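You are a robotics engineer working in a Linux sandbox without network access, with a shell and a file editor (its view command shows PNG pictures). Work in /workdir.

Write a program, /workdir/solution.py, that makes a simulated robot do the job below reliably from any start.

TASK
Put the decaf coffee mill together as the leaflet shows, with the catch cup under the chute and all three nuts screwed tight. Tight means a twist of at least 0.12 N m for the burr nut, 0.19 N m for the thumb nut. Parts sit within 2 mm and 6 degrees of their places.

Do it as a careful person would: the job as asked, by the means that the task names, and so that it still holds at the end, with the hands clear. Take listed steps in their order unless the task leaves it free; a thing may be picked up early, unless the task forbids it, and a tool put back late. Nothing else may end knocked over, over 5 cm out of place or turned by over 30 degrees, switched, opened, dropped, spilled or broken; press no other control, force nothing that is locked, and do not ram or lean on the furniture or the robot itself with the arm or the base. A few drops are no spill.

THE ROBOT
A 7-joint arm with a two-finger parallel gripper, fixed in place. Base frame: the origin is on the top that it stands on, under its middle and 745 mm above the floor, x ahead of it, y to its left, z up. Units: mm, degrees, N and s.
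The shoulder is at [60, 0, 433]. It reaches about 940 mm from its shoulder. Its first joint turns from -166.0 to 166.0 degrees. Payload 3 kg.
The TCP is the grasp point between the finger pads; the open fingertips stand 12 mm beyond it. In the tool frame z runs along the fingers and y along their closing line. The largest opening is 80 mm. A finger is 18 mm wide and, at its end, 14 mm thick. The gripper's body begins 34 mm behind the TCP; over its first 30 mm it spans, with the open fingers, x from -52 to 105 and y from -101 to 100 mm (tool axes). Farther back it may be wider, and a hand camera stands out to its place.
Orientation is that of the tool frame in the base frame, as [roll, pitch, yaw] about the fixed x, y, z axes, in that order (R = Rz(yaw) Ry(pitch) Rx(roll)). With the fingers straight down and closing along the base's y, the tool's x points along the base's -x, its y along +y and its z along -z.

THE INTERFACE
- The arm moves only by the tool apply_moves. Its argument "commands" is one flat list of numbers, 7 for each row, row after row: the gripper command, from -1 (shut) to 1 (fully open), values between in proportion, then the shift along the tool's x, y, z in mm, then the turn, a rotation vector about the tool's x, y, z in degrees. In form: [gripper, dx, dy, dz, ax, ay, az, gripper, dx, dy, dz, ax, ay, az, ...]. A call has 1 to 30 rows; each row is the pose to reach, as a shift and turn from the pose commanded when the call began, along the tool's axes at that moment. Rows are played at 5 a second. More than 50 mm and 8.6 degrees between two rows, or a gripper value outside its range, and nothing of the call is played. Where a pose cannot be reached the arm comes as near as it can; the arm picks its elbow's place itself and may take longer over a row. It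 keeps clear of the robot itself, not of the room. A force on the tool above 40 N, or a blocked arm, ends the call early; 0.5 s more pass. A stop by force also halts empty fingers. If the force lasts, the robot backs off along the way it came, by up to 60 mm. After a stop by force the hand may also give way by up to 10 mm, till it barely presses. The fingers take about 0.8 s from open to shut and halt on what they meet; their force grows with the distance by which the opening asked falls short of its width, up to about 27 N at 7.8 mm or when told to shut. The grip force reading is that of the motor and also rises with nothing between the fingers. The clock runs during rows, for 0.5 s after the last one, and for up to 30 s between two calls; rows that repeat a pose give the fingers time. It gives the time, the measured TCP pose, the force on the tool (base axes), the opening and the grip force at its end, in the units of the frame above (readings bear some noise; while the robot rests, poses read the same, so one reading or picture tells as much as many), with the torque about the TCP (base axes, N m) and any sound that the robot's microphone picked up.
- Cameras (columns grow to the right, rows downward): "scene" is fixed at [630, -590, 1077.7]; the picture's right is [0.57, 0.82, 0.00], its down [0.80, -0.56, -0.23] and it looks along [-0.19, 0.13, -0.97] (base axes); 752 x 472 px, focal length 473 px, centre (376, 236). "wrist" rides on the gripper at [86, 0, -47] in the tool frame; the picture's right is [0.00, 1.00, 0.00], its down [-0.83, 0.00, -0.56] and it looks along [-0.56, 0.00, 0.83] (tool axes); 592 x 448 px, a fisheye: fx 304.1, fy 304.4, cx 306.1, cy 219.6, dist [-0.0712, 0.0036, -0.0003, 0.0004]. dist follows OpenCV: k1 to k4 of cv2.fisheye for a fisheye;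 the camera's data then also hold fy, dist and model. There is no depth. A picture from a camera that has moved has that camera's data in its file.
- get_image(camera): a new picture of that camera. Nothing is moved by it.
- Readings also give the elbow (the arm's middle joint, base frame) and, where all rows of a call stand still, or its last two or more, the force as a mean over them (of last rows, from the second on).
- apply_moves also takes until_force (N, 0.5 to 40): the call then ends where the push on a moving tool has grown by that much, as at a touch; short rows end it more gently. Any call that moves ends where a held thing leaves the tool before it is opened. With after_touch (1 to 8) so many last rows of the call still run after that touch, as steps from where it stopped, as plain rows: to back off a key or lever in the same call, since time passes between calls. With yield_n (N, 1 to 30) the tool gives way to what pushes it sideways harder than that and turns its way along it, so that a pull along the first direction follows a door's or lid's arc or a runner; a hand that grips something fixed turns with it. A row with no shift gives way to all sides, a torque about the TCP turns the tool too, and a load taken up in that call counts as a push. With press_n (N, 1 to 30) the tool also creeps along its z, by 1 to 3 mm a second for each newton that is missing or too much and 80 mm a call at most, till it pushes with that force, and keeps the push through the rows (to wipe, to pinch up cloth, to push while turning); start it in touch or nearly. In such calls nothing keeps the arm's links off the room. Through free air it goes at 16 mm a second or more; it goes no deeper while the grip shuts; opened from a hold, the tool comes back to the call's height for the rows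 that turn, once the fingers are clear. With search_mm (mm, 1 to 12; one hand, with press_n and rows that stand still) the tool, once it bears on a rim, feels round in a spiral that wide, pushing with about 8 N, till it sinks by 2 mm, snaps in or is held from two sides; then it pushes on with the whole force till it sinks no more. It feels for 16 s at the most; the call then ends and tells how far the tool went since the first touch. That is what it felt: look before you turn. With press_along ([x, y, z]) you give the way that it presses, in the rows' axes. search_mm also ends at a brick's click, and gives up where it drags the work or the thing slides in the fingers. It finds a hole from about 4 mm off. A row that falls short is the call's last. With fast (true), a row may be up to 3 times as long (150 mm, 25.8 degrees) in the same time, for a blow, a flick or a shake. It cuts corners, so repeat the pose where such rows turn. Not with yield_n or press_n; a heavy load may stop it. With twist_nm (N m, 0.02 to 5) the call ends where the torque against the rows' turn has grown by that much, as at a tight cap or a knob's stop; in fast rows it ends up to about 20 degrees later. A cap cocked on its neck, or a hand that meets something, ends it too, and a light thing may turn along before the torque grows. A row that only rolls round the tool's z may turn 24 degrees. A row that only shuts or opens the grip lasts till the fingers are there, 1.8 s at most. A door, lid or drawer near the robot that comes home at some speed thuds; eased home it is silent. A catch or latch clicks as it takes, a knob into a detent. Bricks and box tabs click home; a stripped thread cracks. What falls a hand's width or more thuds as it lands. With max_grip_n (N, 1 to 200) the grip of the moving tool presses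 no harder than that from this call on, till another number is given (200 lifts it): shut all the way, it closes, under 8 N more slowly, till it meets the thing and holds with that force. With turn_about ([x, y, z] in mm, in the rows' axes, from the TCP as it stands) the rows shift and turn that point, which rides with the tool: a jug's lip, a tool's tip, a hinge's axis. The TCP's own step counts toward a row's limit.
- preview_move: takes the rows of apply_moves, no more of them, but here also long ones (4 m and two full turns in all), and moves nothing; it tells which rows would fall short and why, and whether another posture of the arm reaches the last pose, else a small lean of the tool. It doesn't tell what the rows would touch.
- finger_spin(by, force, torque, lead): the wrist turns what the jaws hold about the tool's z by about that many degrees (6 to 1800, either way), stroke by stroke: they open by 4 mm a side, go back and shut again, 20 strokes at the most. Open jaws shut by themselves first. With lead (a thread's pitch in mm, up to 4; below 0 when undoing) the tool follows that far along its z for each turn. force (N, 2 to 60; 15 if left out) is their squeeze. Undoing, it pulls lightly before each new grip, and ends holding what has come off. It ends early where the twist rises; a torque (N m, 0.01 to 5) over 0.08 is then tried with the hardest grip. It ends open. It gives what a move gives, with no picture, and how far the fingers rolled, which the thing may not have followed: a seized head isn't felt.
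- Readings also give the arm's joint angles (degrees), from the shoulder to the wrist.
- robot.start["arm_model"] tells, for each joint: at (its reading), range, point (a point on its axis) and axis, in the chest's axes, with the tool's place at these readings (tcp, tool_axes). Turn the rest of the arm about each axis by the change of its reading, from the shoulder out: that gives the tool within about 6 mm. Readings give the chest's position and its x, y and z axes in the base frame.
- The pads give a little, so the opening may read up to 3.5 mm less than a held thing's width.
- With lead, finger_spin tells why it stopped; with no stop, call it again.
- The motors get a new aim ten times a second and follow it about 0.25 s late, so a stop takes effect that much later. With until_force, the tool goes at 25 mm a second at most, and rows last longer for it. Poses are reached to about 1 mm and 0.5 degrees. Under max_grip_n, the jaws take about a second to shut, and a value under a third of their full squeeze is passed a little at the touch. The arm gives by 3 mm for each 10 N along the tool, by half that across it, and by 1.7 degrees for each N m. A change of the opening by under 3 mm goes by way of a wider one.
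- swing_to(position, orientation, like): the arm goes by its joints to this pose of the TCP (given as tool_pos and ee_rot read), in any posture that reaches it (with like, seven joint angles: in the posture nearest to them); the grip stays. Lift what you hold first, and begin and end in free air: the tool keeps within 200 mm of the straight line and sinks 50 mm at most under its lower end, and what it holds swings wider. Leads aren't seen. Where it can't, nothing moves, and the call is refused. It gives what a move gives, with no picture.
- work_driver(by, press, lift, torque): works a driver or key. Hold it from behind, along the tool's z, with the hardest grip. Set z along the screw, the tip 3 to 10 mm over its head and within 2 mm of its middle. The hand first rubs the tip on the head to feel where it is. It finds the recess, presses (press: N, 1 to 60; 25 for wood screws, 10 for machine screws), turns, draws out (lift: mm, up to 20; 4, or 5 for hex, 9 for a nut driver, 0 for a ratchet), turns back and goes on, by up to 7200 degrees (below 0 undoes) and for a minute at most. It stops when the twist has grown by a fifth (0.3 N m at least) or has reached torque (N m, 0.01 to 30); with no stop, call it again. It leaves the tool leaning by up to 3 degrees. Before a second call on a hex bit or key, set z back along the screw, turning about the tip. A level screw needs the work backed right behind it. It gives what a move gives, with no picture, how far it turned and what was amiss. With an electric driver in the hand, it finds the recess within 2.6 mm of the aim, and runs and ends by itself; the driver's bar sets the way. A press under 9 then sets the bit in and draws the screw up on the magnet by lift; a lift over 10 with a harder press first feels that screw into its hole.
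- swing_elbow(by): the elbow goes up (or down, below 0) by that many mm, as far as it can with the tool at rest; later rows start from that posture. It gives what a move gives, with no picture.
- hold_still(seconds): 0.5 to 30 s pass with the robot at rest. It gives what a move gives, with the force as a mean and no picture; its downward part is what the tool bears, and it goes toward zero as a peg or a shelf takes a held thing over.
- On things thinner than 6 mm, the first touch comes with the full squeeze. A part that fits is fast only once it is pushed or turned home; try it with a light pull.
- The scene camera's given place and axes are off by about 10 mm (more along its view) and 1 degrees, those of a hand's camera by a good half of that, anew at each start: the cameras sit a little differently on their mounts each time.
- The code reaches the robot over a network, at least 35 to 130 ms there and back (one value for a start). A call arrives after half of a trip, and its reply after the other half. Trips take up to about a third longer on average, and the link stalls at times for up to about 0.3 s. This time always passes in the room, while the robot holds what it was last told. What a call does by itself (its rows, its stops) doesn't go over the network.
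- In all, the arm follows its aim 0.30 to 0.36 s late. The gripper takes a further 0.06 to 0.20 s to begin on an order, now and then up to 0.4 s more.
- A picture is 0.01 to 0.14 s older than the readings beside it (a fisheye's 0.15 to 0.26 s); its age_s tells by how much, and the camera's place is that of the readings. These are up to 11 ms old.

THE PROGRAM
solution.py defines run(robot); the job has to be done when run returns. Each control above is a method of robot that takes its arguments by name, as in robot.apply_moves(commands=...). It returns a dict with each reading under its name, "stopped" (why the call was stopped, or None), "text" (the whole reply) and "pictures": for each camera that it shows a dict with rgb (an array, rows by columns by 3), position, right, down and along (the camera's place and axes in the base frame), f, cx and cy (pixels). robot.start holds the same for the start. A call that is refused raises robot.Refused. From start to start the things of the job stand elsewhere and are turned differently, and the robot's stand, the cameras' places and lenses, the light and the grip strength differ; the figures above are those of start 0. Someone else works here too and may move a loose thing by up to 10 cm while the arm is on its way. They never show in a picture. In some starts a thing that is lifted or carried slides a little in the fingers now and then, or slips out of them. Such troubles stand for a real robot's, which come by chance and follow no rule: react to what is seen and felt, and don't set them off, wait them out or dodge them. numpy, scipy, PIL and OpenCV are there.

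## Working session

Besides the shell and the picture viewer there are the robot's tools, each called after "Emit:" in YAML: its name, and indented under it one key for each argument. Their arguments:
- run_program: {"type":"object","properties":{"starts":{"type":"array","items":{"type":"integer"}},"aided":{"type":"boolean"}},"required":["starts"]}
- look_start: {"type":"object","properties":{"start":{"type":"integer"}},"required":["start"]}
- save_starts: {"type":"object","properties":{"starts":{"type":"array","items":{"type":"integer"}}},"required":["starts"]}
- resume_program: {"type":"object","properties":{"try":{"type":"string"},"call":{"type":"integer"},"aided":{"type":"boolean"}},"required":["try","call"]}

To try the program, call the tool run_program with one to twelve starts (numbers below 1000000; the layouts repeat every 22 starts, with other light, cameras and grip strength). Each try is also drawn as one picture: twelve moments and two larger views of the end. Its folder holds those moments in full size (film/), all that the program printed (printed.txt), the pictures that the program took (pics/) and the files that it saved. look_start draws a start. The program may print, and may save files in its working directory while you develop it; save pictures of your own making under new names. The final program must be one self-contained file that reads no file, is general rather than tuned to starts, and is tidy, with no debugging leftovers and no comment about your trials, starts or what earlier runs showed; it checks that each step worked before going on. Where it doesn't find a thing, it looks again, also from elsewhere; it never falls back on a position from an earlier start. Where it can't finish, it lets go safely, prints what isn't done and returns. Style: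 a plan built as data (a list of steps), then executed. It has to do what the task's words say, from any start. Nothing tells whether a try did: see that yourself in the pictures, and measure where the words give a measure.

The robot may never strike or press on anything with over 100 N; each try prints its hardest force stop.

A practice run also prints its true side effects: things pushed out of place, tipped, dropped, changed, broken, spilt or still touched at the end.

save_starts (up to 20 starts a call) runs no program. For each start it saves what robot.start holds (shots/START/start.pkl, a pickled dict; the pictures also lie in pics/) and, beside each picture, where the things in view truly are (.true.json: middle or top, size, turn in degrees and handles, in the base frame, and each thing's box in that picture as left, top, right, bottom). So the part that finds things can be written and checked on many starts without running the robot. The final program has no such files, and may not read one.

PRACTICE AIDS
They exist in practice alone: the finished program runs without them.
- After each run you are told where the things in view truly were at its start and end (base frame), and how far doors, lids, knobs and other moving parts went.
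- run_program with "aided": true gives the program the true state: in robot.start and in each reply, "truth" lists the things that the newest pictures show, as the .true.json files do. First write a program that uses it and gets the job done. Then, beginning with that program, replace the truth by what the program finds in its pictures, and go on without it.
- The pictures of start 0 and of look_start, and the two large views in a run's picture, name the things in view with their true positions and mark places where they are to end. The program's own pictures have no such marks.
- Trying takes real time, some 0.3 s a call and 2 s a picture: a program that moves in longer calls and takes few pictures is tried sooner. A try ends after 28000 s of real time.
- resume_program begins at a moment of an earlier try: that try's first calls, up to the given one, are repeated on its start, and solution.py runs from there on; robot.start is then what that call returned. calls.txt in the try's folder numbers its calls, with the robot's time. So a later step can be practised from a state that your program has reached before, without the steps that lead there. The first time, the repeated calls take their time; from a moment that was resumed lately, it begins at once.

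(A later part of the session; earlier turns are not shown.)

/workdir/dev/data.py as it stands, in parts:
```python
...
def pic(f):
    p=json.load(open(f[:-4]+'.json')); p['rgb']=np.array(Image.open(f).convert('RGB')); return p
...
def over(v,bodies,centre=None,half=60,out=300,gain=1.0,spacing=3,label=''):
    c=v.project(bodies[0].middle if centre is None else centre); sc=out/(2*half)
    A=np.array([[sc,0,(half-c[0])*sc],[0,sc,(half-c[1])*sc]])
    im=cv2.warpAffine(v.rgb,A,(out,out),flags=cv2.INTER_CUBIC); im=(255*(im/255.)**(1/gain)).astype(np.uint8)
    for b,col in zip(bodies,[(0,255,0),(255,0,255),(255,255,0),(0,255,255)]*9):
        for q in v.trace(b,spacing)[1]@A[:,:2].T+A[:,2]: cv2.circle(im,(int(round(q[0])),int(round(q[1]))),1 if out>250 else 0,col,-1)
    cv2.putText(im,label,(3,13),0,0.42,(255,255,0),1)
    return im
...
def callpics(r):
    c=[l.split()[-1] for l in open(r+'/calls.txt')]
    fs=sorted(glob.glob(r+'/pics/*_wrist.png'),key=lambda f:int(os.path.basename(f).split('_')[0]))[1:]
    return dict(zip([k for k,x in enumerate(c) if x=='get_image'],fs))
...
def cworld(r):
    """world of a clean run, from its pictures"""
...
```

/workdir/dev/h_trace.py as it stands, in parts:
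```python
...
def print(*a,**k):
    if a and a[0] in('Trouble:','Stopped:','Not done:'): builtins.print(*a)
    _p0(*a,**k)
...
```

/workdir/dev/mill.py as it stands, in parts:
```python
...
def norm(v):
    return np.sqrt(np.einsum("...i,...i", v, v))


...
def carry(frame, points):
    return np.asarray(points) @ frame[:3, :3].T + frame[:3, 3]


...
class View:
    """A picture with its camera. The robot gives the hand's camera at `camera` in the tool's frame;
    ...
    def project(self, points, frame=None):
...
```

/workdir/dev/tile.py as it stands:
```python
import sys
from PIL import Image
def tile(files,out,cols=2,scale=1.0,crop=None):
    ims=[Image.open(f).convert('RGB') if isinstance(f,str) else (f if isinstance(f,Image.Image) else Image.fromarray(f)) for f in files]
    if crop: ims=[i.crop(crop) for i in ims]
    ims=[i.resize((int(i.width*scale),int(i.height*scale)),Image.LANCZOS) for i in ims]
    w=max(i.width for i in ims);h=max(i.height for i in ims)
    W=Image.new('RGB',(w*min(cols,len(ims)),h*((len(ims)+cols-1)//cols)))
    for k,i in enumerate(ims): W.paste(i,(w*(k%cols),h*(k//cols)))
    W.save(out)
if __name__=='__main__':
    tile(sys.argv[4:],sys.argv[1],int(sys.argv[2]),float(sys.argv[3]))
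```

```bash
cd /workdir; cat src/j_plan.py; sed -n 1,363p src/i_hands.py
```

```text
# ---------------------------------------------------------------------------------------------
# The plan
# ---------------------------------------------------------------------------------------------

@dataclass
class Step:
    """One part to put on. Places and heights are in the mill's frame."""
    words: str
    kind: Kind
    seat: tuple          # where the middle of its underside belongs
    entry: float         # the height from which its underside is let down slowly
    play: float = 1.7    # how far aside of its seat it may be seen
    above: float = 2     # and how far above; a spring looks the same a winding higher
    thread: float = 0    # for a nut: how far it is screwed down
    twist: float = 0     # and how tight it has to be, in N m


PLAN = [
    Step("set the catch cup into its ring", CUP, (0, CUP_Y, 27), 30, play=1.3),
    Step("slide the sweeper wheel onto the shaft", SWEEPER, (0, 0, 126), SHAFT_TOP),
    Step("slide the cone burr onto the shaft", CONE, (0, 0, 142), SHAFT_TOP),
    Step("screw the burr nut onto the shaft", BURR_NUT, (0, 0, 162.2), SHAFT_TOP, thread=8, twist=0.12),
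    Step("set the burr chamber on, its chute over the cup", CHAMBER, (0, 0, DECK_TOP), 178),
    Step("set the ring burr into the chamber", RING, (0, 0, 144), 178),
    Step("slide a spring onto the left post", SPRING, (-POST_X, 0, DECK_TOP), POST_TOP, play=2.5, above=5.5),
    Step("slide a spring onto the right post", SPRING, (POST_X, 0, DECK_TOP), POST_TOP, play=2.5, above=5.5),
    Step("slide the bridge plate onto both posts", PLATE, (0, 0, 166), POST_TOP),
    Step("screw a thumb nut onto the left post", THUMB_NUT, (-POST_X, 0, 174), POST_TOP, thread=8, twist=0.19),
    Step("screw a thumb nut onto the right post", THUMB_NUT, (POST_X, 0, 174), POST_TOP, thread=8, twist=0.19),
    Step("set the hopper into the bridge plate", HOPPER, (0, 0, 167), 188),
    Step("put the lid on the hopper", LID, (0, 0, 239), 247),
]


def run(robot):
    assembler, to_do = Assembler(robot), list(PLAN)
    try:
        assembler.prepare(PLAN)
        for _ in range(2):
            while to_do:
                assembler.carry_out(to_do[0])
                print("Done:", to_do.pop(0).words)
            to_do = [step for step in PLAN if step.kind in (CUP, LID) and not assembler.still_holds(step)]
            if not to_do:
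                break
    except Trouble as trouble:
        print("Stopped:", trouble)
    assembler.withdraw()
    for step in to_do:
        print("Not done:", step.words)


# ---------------------------------------------------------------------------------------------
# Handling the parts
# ---------------------------------------------------------------------------------------------

class Assembler:
    """Carries out the steps, and checks each by touch and sight."""

    ATTEMPTS = 14
    HOVER = 18           # the height over its entry at which a part is looked at
    THINNEST = 10        # no part is held with less of an opening
    SQUEEZE, TOUCH, PUSH, PULL = 26, 5, 8, 14        # N
    TWIST_RESERVE, MOST_TWIST = 0.08, 0.8            # N m
    PITCH = 1.25                                     # mm a turn

    def __init__(self, robot):
        self.workplace = Workplace(robot)
        self.arm, self.finder = self.workplace.arm, Finder(self.workplace)
        self.lift = None         # the way along which the latest part was lifted
        self.pressed = False     # whether the hand has borne on the mill, which may have moved it

    def seat(self, step):
        return Part(step.kind, self.workplace.mill @ pose(step.seat))

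    def holding(self):
        lost = self.arm.opening < self.THINNEST or "left the tool" in self.arm.stopped
        return self.workplace.load is not None and not lost

    def prepare(self, plan):
        """Finds the parts, and fetches out those that the growing mill would shut in."""
        workplace, finder = self.workplace, self.finder

        @functools.cache
        def shut_in(part):
            earlier = itertools.takewhile(lambda step: step.kind is not part.kind, plan)
            obstacles = workplace.obstacles(workplace.loose) + [self.seat(step) for step in earlier]
            return not Planner(workplace, part, obstacles).within_reach()

        finder.take_stock()
        for _ in range(self.ATTEMPTS):
            finder.recover()
            part = first(filter(shut_in, reversed(workplace.loose)))
            if part is None:
                break
            with self.attempt():
                self.rearrange(finder.examine(part))

    def carry_out(self, step):
        workplace, finder, part = self.workplace, self.finder, None
        workplace.tried.clear()
        for _ in range(self.ATTEMPTS):
            part, seat = part or finder.find(step.kind), self.seat(step)
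            finder.last_seen, fastened = None, not step.twist
            way = Planner(workplace, part).direct(seat, step.entry - step.seat[2] + self.HOVER, step.twist > 0)
            with self.attempt():
                if way is None:
                    self.rearrange(part)
                elif step.twist and norm(part.middle - seat.middle) < step.thread + 2:
                    self.take(part, *way[:2], screwed_on=True)
                    self.set_down()
                else:
                    self.take(part, *way[:2])
                    self.put_on(step, way[2])
                    fastened = True
            part = None
            if finder.last_seen is not None and norm((finder.last_seen - seat.middle)[:2]) < 30:
                part = self.look_at_seat(step, [workplace.view()])
            if part and fastened and self.sits(part, step):
                workplace.built.append(self.seat(step))
                finder.last_seen = None
                return
            workplace.loose[:0] = filter(None, [part])
        raise Trouble(f"the {step.kind.name} could not be put on")

    @contextlib.contextmanager
    def attempt(self):
        """After a trouble in it, the hand is emptied so that the work can go on."""
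        try:
            yield
        except Trouble as trouble:
            print("Trouble:", trouble)
            self.empty_hand()
            self.workplace.follow_mill()

    def rearrange(self, part, clear_way=True):
        """Brings the part to where it can be taken better, or else a neighbour that is in the way."""
        workplace = self.workplace
        if part is None:
            return
        way = Planner(workplace, part).by_parking() or Tongs(workplace, part, workplace.obstacles([part])).access()
        if way is None:
            nook = workplace, part, workplace.obstacles(workplace.loose)
            way = Tongs(*nook).access() or Rake(*nook).access() or Tongs(*nook, least=0, patience=7).access()
            if way is None:
                raise Trouble(f"the {part.kind.name} can't be taken")
            neighbour = self.hindrance(part, way[1])
            if neighbour is not None:
                if not clear_way:
                    raise Trouble(f"the {part.kind.name} is hemmed in")
                self.rearrange(self.finder.examine(neighbour), False)
                return
        if way[0] is None:
            self.push(part, way[1])
        else:
            self.take(part, *way[:2], slack=80)
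            self.set_down()

    def hindrance(self, part, access):
        """The other loose part that is most in the way of the access, if any."""
        gaps = {other: min(clearance([other], access.way, *hand_balls(access.opening, 4), 30),
                           Part(part.kind, access.way[0] @ access.held).gap_to([other]) + 1,
                           self.workplace.arm_gap(access.joints, [other]))
                for other in self.workplace.loose if other is not part}
        return min((other for other in gaps if gaps[other] < 0), key=gaps.get, default=None)

    def go_to(self, access):
        """Takes the open hand to where the access begins."""
        self.workplace.tried.append(access.joints)
        self.arm.grip(access.opening)
        self.workplace.travel(access.way[-1], access.joints)

    def push(self, part, access):
        """Pushes the part along as far as it goes lightly."""
        self.go_to(access)
        self.arm.follow(access.way[::-1], until_force=self.TOUCH)
        reached = access.way[self.arm.nearest(access.way[:len(Rake.STAGES)])]
        self.back_out(access.way)
        self.workplace.loose.remove(part)
        self.workplace.loose.insert(0, Part(part.kind, reached @ access.held))

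    def take(self, part, hold, pick, slack=3.5, screwed_on=False):
        """Grips and lifts the part. The grip may be wider or narrower than planned by `slack`."""
        workplace, arm, name = self.workplace, self.arm, part.kind.name
        self.go_to(pick)
        if len(pick.way) > 7:
            self.reach_in(pick.way[6:], name)
        way = pose(self.last_look(part)) @ pick.way
        self.reach_in(way, name)
        arm.grip(0, self.SQUEEZE)
        if abs(arm.opening - hold.width + 1) > slack or not self.THINNEST < arm.opening < pick.opening - 1:
            arm.grip(pick.opening)
            self.back_out(way)
            raise Trouble(f"the fingers missed the {name}")
        workplace.loose.remove(part)
        workplace.load = Part(part.kind, nudge(offset(arm.tool, way[0]) * (1, 0, 1, 0, 1, 0)) @ pick.held)
        if screwed_on:
            self.unscrew()
            way = np.array([pose(up * Z) @ arm.aim for up in range(0, 40, 8)])
        self.lift = way
        arm.follow(way[1:], until_force=self.PULL)
        if arm.stopped and self.holding():
            self.let_go(pick.opening)
            self.back_out(way)
            raise Trouble(f"the {name} did not come along")
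        self.look_in_hand()

    def last_look(self, part):
        """How far the part seems shifted from close by. Nothing can be told if it is hidden from there."""
        view, screens = self.workplace.view(), self.workplace.screens([part])
        if view.shows(carry(part.frame, part.kind.skin), screens).mean() < 0.5:
            return np.zeros(3)
        seen = part.fitted([view], screens=screens, stiffness=(30, 30, 1e5, 1e5, 1e5, 30))
        if seen.score < FAINT:
            raise Trouble(f"the {part.kind.name} is no longer where it was")
        return seen.middle - part.middle

    def reach_in(self, way, name):
        """Follows the way to its first pose, and backs out if the hand meets something before that."""
        arm = self.arm
        arm.follow(way[arm.nearest(way)::-1], until_force=self.TOUCH)
        if arm.stopped and norm(offset(arm.tool, way[0])[:3]) > 2:
            self.back_out(way)
            raise Trouble(f"the hand met something on its way to the {name}")

    def back_out(self, way):
        self.arm.follow(way[self.arm.nearest(way):])

    def look_in_hand(self):
        """Finds how the part sits in the fingers now. Returns the picture."""
        workplace, kind = self.workplace, self.workplace.load.kind
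        view = workplace.view()
        if not self.holding():
            raise Trouble(f"the {kind.name} slipped out of the fingers")
        seen = as_held(view, Part(kind, self.arm.tool @ workplace.load.frame), self.arm.tool)
        workplace.load = Part(kind, inverse(self.arm.tool) @ seen.frame)
        return view

    def put_on(self, step, put):
        workplace, arm, name = self.workplace, self.arm, step.kind.name
        workplace.tried.append(put.joints)
        workplace.travel(put.way[-1], put.joints)
        for _ in range(3):
            view = self.look_in_hand()
            planned, load = put.way[0] @ put.held, Part(step.kind, put.way[0] @ workplace.load.frame)
            frame = min(likenesses(load), key=lambda frame: norm(offset(frame, planned)[3:]))
            held = inverse(put.way[0]) @ frame
            if angle_between(frame[:3, 2], Z) > (3 if step.twist else 8) or step.twist and abs(held[0, 3]) > 2:
                raise Trouble(f"the {name} sits askew in the fingers")
            screens = workplace.built + [Part(step.kind, arm.tool @ held)]
            place = carry(level_fit([view], MILL, workplace.mill, screens, (30, 30, 1e7)), step.seat)
            upright = planned if step.kind.keyed else aligning(frame[:3, 2], Z) @ frame
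            goal = pose(place + step.thread * Z, upright[:3, :3]) @ inverse(held)
            if self.let_down(step, goal):
                break
            arm.rise(put.way[-1, 2, 3] - arm.aim[2, 3])
        else:
            raise Trouble(f"the {name} does not go down to its seat")
        if self.pressed and not step.twist:
            self.centre(goal)
        try:
            workplace.load, self.finder.last_seen = None, place
            if step.twist:
                self.screw(step, np.r_[place[:2], put.way[0, 2, 3]])
            else:
                arm.grip(put.opening)
        finally:
            arm.rise(put.way[-1, 2, 3] - arm.aim[2, 3])

    def let_down(self, step, goal):
        """Lowers the tool to the goal, feeling for the way where the part bears on a rim. Tells
        whether it got there with the part."""
        arm = self.arm
        arm.line(pose((step.entry - step.seat[2] - step.thread + 3) * Z) @ goal, 4, until_force=self.TOUCH)
        for feel in (True, True, False):
            arm.line(pose((goal[2, 3] - 4 - arm.aim[2, 3]) * Z) @ arm.aim, 2, until_force=self.TOUCH)
            if arm.tool[2, 3] - goal[2, 3] < step.above + 0.2 or not self.holding():
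                return self.holding()
            if feel:
                self.pressed = True
                arm.press_down(self.PUSH, search_mm=4)
                arm.rise(0.3 * max(arm.force[2], 0))
        return False

    def centre(self, goal):
        """Eases the part off its seat and sideways to the goal, as far as its play allows."""
        arm = self.arm
        arm.rise(0.3 * max(arm.force[2], 0) + 1)
        arm.line(pose((arm.aim[2, 3] - goal[2, 3]) * Z) @ goal, 0.3, until_force=self.TOUCH)

    def screw(self, step, place):
        """Runs the nut most of the way down, and goes on stroke by stroke with the tool at that place.
        Where the nut withstands more than its twist, it is turned on as far as the pads can turn it."""
        self.pressed = True
        for _ in range(2):
            self.arm.spin(180 * (step.thread / self.PITCH - 1.7), self.PITCH, step.twist + self.TWIST_RESERVE)
            if self.arm.stopped:
                raise Trouble(f"the {step.kind.name} jams on its thread")
        withstood = 0
        for _ in range(14):
            if self.stroke(place, step.twist + self.TWIST_RESERVE):
                self.stroke(place, self.MOST_TWIST)
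                withstood += 1
                if withstood == 2:
                    return
        raise Trouble(f"the {step.kind.name} does not get tight")

    def stroke(self, place, twist):
        """Turns the nut between the open fingers by a quarter. Tells whether it withstood the twist."""
        arm, opening = self.arm, self.arm.asked
        upright = aligning(arm.aim[:3, 2], -Z) @ arm.aim
        arm.line(pose(place, upright[:3, :3]) @ turn(Z, np.clip(-90 - arm.joints[6], -150, 150)))
        arm.grip(0)
        arm.follow([arm.aim @ turn(Z, angle) for angle in range(3, 91, 3)], twist_nm=twist)
        withstood = "torque grew" in arm.stopped
        arm.grip(opening)
        return withstood

    def unscrew(self):
        """Undoes the nut in the fingers until it comes off."""
        width = self.arm.opening
        for _ in range(5):
            self.arm.spin(-900, -self.PITCH, 0.5)
            if self.arm.opening < width + 2:
                break
        self.arm.grip(0, self.SQUEEZE)

    def sits(self, part, step, slack=0):
        miss = part.middle - self.seat(step).middle
        return norm(miss[:2]) < step.play + slack and abs(miss[2]) < step.above + slack and part.tilt < 4 + slack

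    def seen_at_seat(self, step, views, aside):
        """The step's part as the views show it at or over its seat and up to that far aside, or None."""
        seat, screens = self.seat(step), self.workplace.screens()
        heights = np.arange(-2, step.entry - step.seat[2] + 3, 0.5)
        shifts = lattice(around(aside, 1), around(aside, 1), heights).reshape(-1, 3)
        scores = edge_score(views, seat, shifts, screens=screens) - norm(shifts * (5, 5, 1)) / 500
        seen = seat.moved(pose(shifts[scores.argmax()]))
        seen = seen.fitted(views, screens=screens, stiffness=(100, 100, 3, 30, 30, 3))
        return seen if seen.score > FAIR else None

    def look_at_seat(self, step, views):
        """The step's part as it sits at or over its seat, or None. In doubt, it finds the mill anew
        and looks from more sides."""
        workplace = self.workplace
        seen = None if self.pressed else self.seen_at_seat(step, views, 0)
        if seen and self.sits(seen, step):
            return seen
        self.pressed = False
        workplace.loose.append(self.seat(step).moved(pose((step.entry - step.seat[2]) * Z)))
        workplace.follow_mill()
        views = views + workplace.look_round(self.seat(step).middle, 160, 3, 40, workplace.screens())
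        workplace.loose.pop()
        return self.seen_at_seat(step, views, 2)

    def still_holds(self, step):
        """Looks whether the part of a finished step still sits at its place."""
        workplace, seat = self.workplace, self.seat(step)
        built = min(workplace.built, key=lambda part: norm(part.middle - seat.middle))
        views = workplace.look_round(seat.middle, 170, 2, 35, [built])
        workplace.built.remove(built)
        seen = self.look_at_seat(step, views + [workplace.view()] * (not views))
        sits = seen is not None and self.sits(seen, step, 0.8)
        (workplace.built if sits else workplace.loose).append(self.seat(step))
        return sits

    def set_down(self):
        """Sets the held part down at a roomy place on the board."""
        workplace, arm, load = self.workplace, self.arm, self.workplace.load
        put = Planner(workplace, Part(load.kind, arm.tool @ load.frame)).parking()
        if put is None:
            raise Trouble(f"there is no room to set the {load.kind.name} down")
        workplace.tried.append(put.joints)
        workplace.travel(put.way[-1], put.joints)
        self.look_in_hand()
        arm.line(pose(15 * Z) @ put.way[0], 5, until_force=3)
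        if not arm.stopped:
            arm.line(pose(-6 * Z) @ put.way[0], 1, until_force=3)
        self.let_go(put.opening)
        arm.line(put.way[-1], 5)

    def let_go(self, opening):
        workplace, arm = self.workplace, self.arm
        part = Part(workplace.load.kind, arm.tool @ workplace.load.frame)
        arm.grip(opening)
        workplace.load, self.finder.last_seen = None, part.middle
        workplace.loose.insert(0, part)

    def empty_hand(self):
        """Sets down what the hand still holds: on the board, or else where it came from or right below."""
        workplace, arm = self.workplace, self.arm
        for _ in range(3):
            arm.rest(1)
            if self.holding():
                with contextlib.suppress(Trouble):
                    self.set_down()
        if self.holding():
            way = self.lift
            if norm(offset(arm.tool, way[-1])) > 5:
                way = np.array([pose(-down * Z) @ arm.aim for down in np.linspace(arm.aim[2, 3], 0, 30)])
            arm.follow(way[::-1], until_force=3)
            self.let_go(arm.opening + 8)
            self.back_out(way)
        elif workplace.load is not None:
            workplace.load, self.finder.last_seen = None, arm.tool[:3, 3]

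    def withdraw(self):
        """Takes the hand clear of the work."""
        workplace = self.workplace
        if workplace.mill is not None:
            with contextlib.suppress(Trouble):
                self.empty_hand()
                workplace.look_at(carry(workplace.mill, (0, -40, 150)), 330, slant=30, but=workplace.screens())
```

```bash
cd /workdir; cat > /tmp/chk184.py <<'E'
import sys; sys.path.insert(0,'/workdir/dev')
from data import *
r='/workdir/runs/049_start184'
cp=callpics(r); T=[float(l.split()[1]) for l in open(r+'/calls.txt')]
W=cworld(r)
ims=[]
for k,f in cp.items():
    if 1150<T[k]<1600:
        v=View(pic(f),W.mount)
        c=carry(W.mill,np.array([0,0,155.]))
        q=v.project(c)
        d=np.linalg.norm(np.array(pic(f)['position'])-c)
        print(k,T[k],os.path.basename(f),q,d)
        if 0<q[0]<592 and 0<q[1]<448 and d<260: ims.append(over(v,[],c,half=int(14000/d),out=250,gain=1.8,label=f'{k} {T[k]}'))
print(len(ims))
while len(ims)%6: ims.append(np.zeros_like(ims[0]))
Image.fromarray(np.vstack([np.hstack(ims[i:i+6]) for i in range(0,len(ims),6)])).save('/workdir/v/c184.png')
E
python3 /tmp/chk184.py
```

```text
411 1150.6 456_wrist.png [571.64 -72.44] 310.322261491969
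414 1155.2 459_wrist.png [-74.07 114.13] 349.1484901204289
418 1182.3 464_wrist.png [302.4  550.17] 464.07042451789994
423 1191.2 469_wrist.png [302.39 550.05] 463.7558611741448
431 1209.6 477_wrist.png [308.82 271.94] 147.36536186976346
442 1237.6 488_wrist.png [304.03 276.2 ] 146.8069938517514
453 1262.9 500_wrist.png [311.08 273.86] 147.86241870126014
469 1301.4 516_wrist.png [ 453.27 -146.79] 188.28415744546515
478 1319.6 526_wrist.png [358.1  229.73] 191.9182292613825
481 1324.7 529_wrist.png [325.22 294.88] 225.0652817892719
484 1332.4 532_wrist.png [256.71 229.66] 191.14507882885195
487 1338.5 535_wrist.png [ 467.77 -140.61] 169.96959321821535
490 1343.0 538_wrist.png [-68.58 239.39] 251.2138347587508
493 1349.5 541_wrist.png [603.82 364.63] 294.91431237239703
497 1374.2 545_wrist.png [251.26 466.44] 354.62503044122417
502 1383.3 551_wrist.png [250.94 467.05] 355.13859420318397
509 1397.0 558_wrist.png [307.02 221.37] 127.67762331806134
517 1410.3 566_wrist.png [305.92 221.01] 127.2296233754343
520 1413.5 569_wrist.png [331.01 292.71] 220.41997735648667
523 1418.6 572_wrist.png [359.1  230.31] 191.33076260160337
526 1424.7 575_wrist.png [258.48 259.49] 199.09998665369832
529 1430.0 578_wrist.png [306.25 222.73] 159.67552413490523
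533 1435.0 582_wrist.png [307.49 223.63] 160.02386990467556
536 1440.4 585_wrist.png [309.39 225.04] 160.06308589712106
539 1444.6 588_wrist.png [679.63  92.54] 186.33563833754036
542 1449.2 591_wrist.png [-38.33  27.05] 172.6934277810746
545 1453.8 594_wrist.png [106.75 445.84] 296.3832917416631
549 1470.7 599_wrist.png [ 32.33 -64.73] 160.62811208360407
554 1479.6 604_wrist.png [ 29.74 -62.21] 160.43568913824794
560 1487.0 610_wrist.png [309.26 145.38] 147.64600349400172
566 1500.5 616_wrist.png [307.56 146.98] 149.2988794659815
569 1504.5 619_wrist.png [-46.9  272.45] 245.0537210740154
572 1508.8 622_wrist.png [ 399.22 -164.14] 154.23195269088907
575 1513.6 625_wrist.png [617.19 339.53] 268.58752783243835
579 1539.0 629_wrist.png [459.64 452.55] 317.6662439062084
584 1547.2 635_wrist.png [458.31 451.95] 318.5939875804857
599 1587.3 650_wrist.png [306.83 246.23] 181.39638624235255
17
```

View /workdir/v/c184.png

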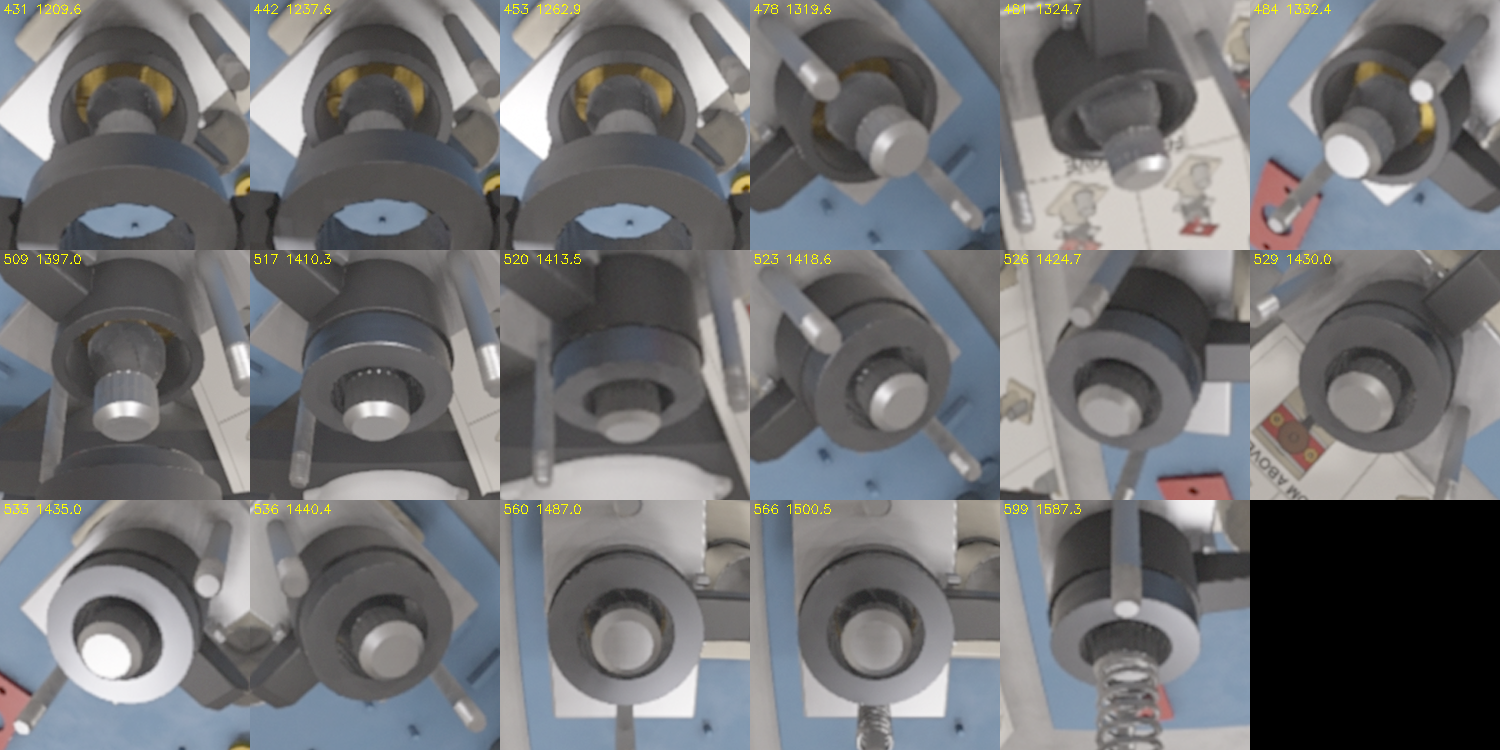

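```bash
cd /workdir; cmp solution.py runs/049_start186/solution.py && cmp solution.py runs/048_start165/solution.py && echo "identical to the tested file"; grep -n "^import\|^from" solution.py; echo ---; grep -n -i "truth\|open(\|pickle\|imwrite\|\.save\|debug\|todo\|trial\|earlier run\|aided" solution.py; echo ---; grep -n "print(" solution.py; echo ---; cat runs/04[89]_*/printed.txt | grep -v "^Done" | sort | uniq -c | sort -rn; echo ---; for r in runs/04[89]_*; do grep -c "^Done" $r/printed.txt; done | sort | uniq -c; grep -l "left the tool\|slipped" runs/04[89]_*/printed.txt | wc -l
```

```text
identical to the tested file
7:import contextlib
8:import functools
9:import itertools
10:from dataclasses import dataclass
12:import cv2
13:import numpy as np
14:from scipy import ndimage
15:from scipy.sparse.csgraph import dijkstra
16:from scipy.spatial import ConvexHull, KDTree
17:from scipy.spatial.transform import Rotation
---
1299:            trials = kinematics.in_range(chain[-1] + self.random.normal(0, np.linspace(2, 12, 200), (7, 200)).T)
1300:            tools = kinematics.tools(trials)
1301:            costs = 40 * kinematics.strain(trials) - np.minimum(lowest(tools, balls[0]), 320)
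1302:            chain += itertools.islice((trials[k] for k in np.argsort(costs)
1303:                                       if self.spare_gap(tools[k], balls, gap) >= gap and self.arm_gap(trials[k]) > 5
1304:                                       and self.free_path(chain[-1], trials[k], balls, kept) is not None), 1)
1864:            trials = best + self.random.normal(0, spread, (300, 2, 3)) * np.linspace(0, 1.5, 300)[:, None, None]
1865:            shifts, turns = trials.transpose(1, 0, 2)
1876:            best = trials[keep[k]]
---
2090:            print("Trouble:", trouble)
2415:                print("Done:", to_do.pop(0).words)
2420:        print("Stopped:", trouble)
2423:        print("Not done:", step.words)
---
     12 Trouble: the held thing left the tool
      3 Trouble: the thumb nut slipped out of the fingers
      2 Trouble: the ring burr is no longer where it was
      2 Trouble: the burr nut is no longer where it was
      1 Trouble: the thumb nut sits askew in the fingers
      1 Trouble: the sweeper wheel slipped out of the fingers
      1 Trouble: the sweeper wheel is no longer where it was
      1 Trouble: the ring burr does not go down to its seat
      1 Trouble: the hopper sits askew in the fingers
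      1 Trouble: the hand met something on its way to the thumb nut
      1 Trouble: the cone burr is no longer where it was
      1 Trouble: the catch cup slipped out of the fingers
      1 Trouble: the catch cup is no longer where it was
---
     22 13
13
```

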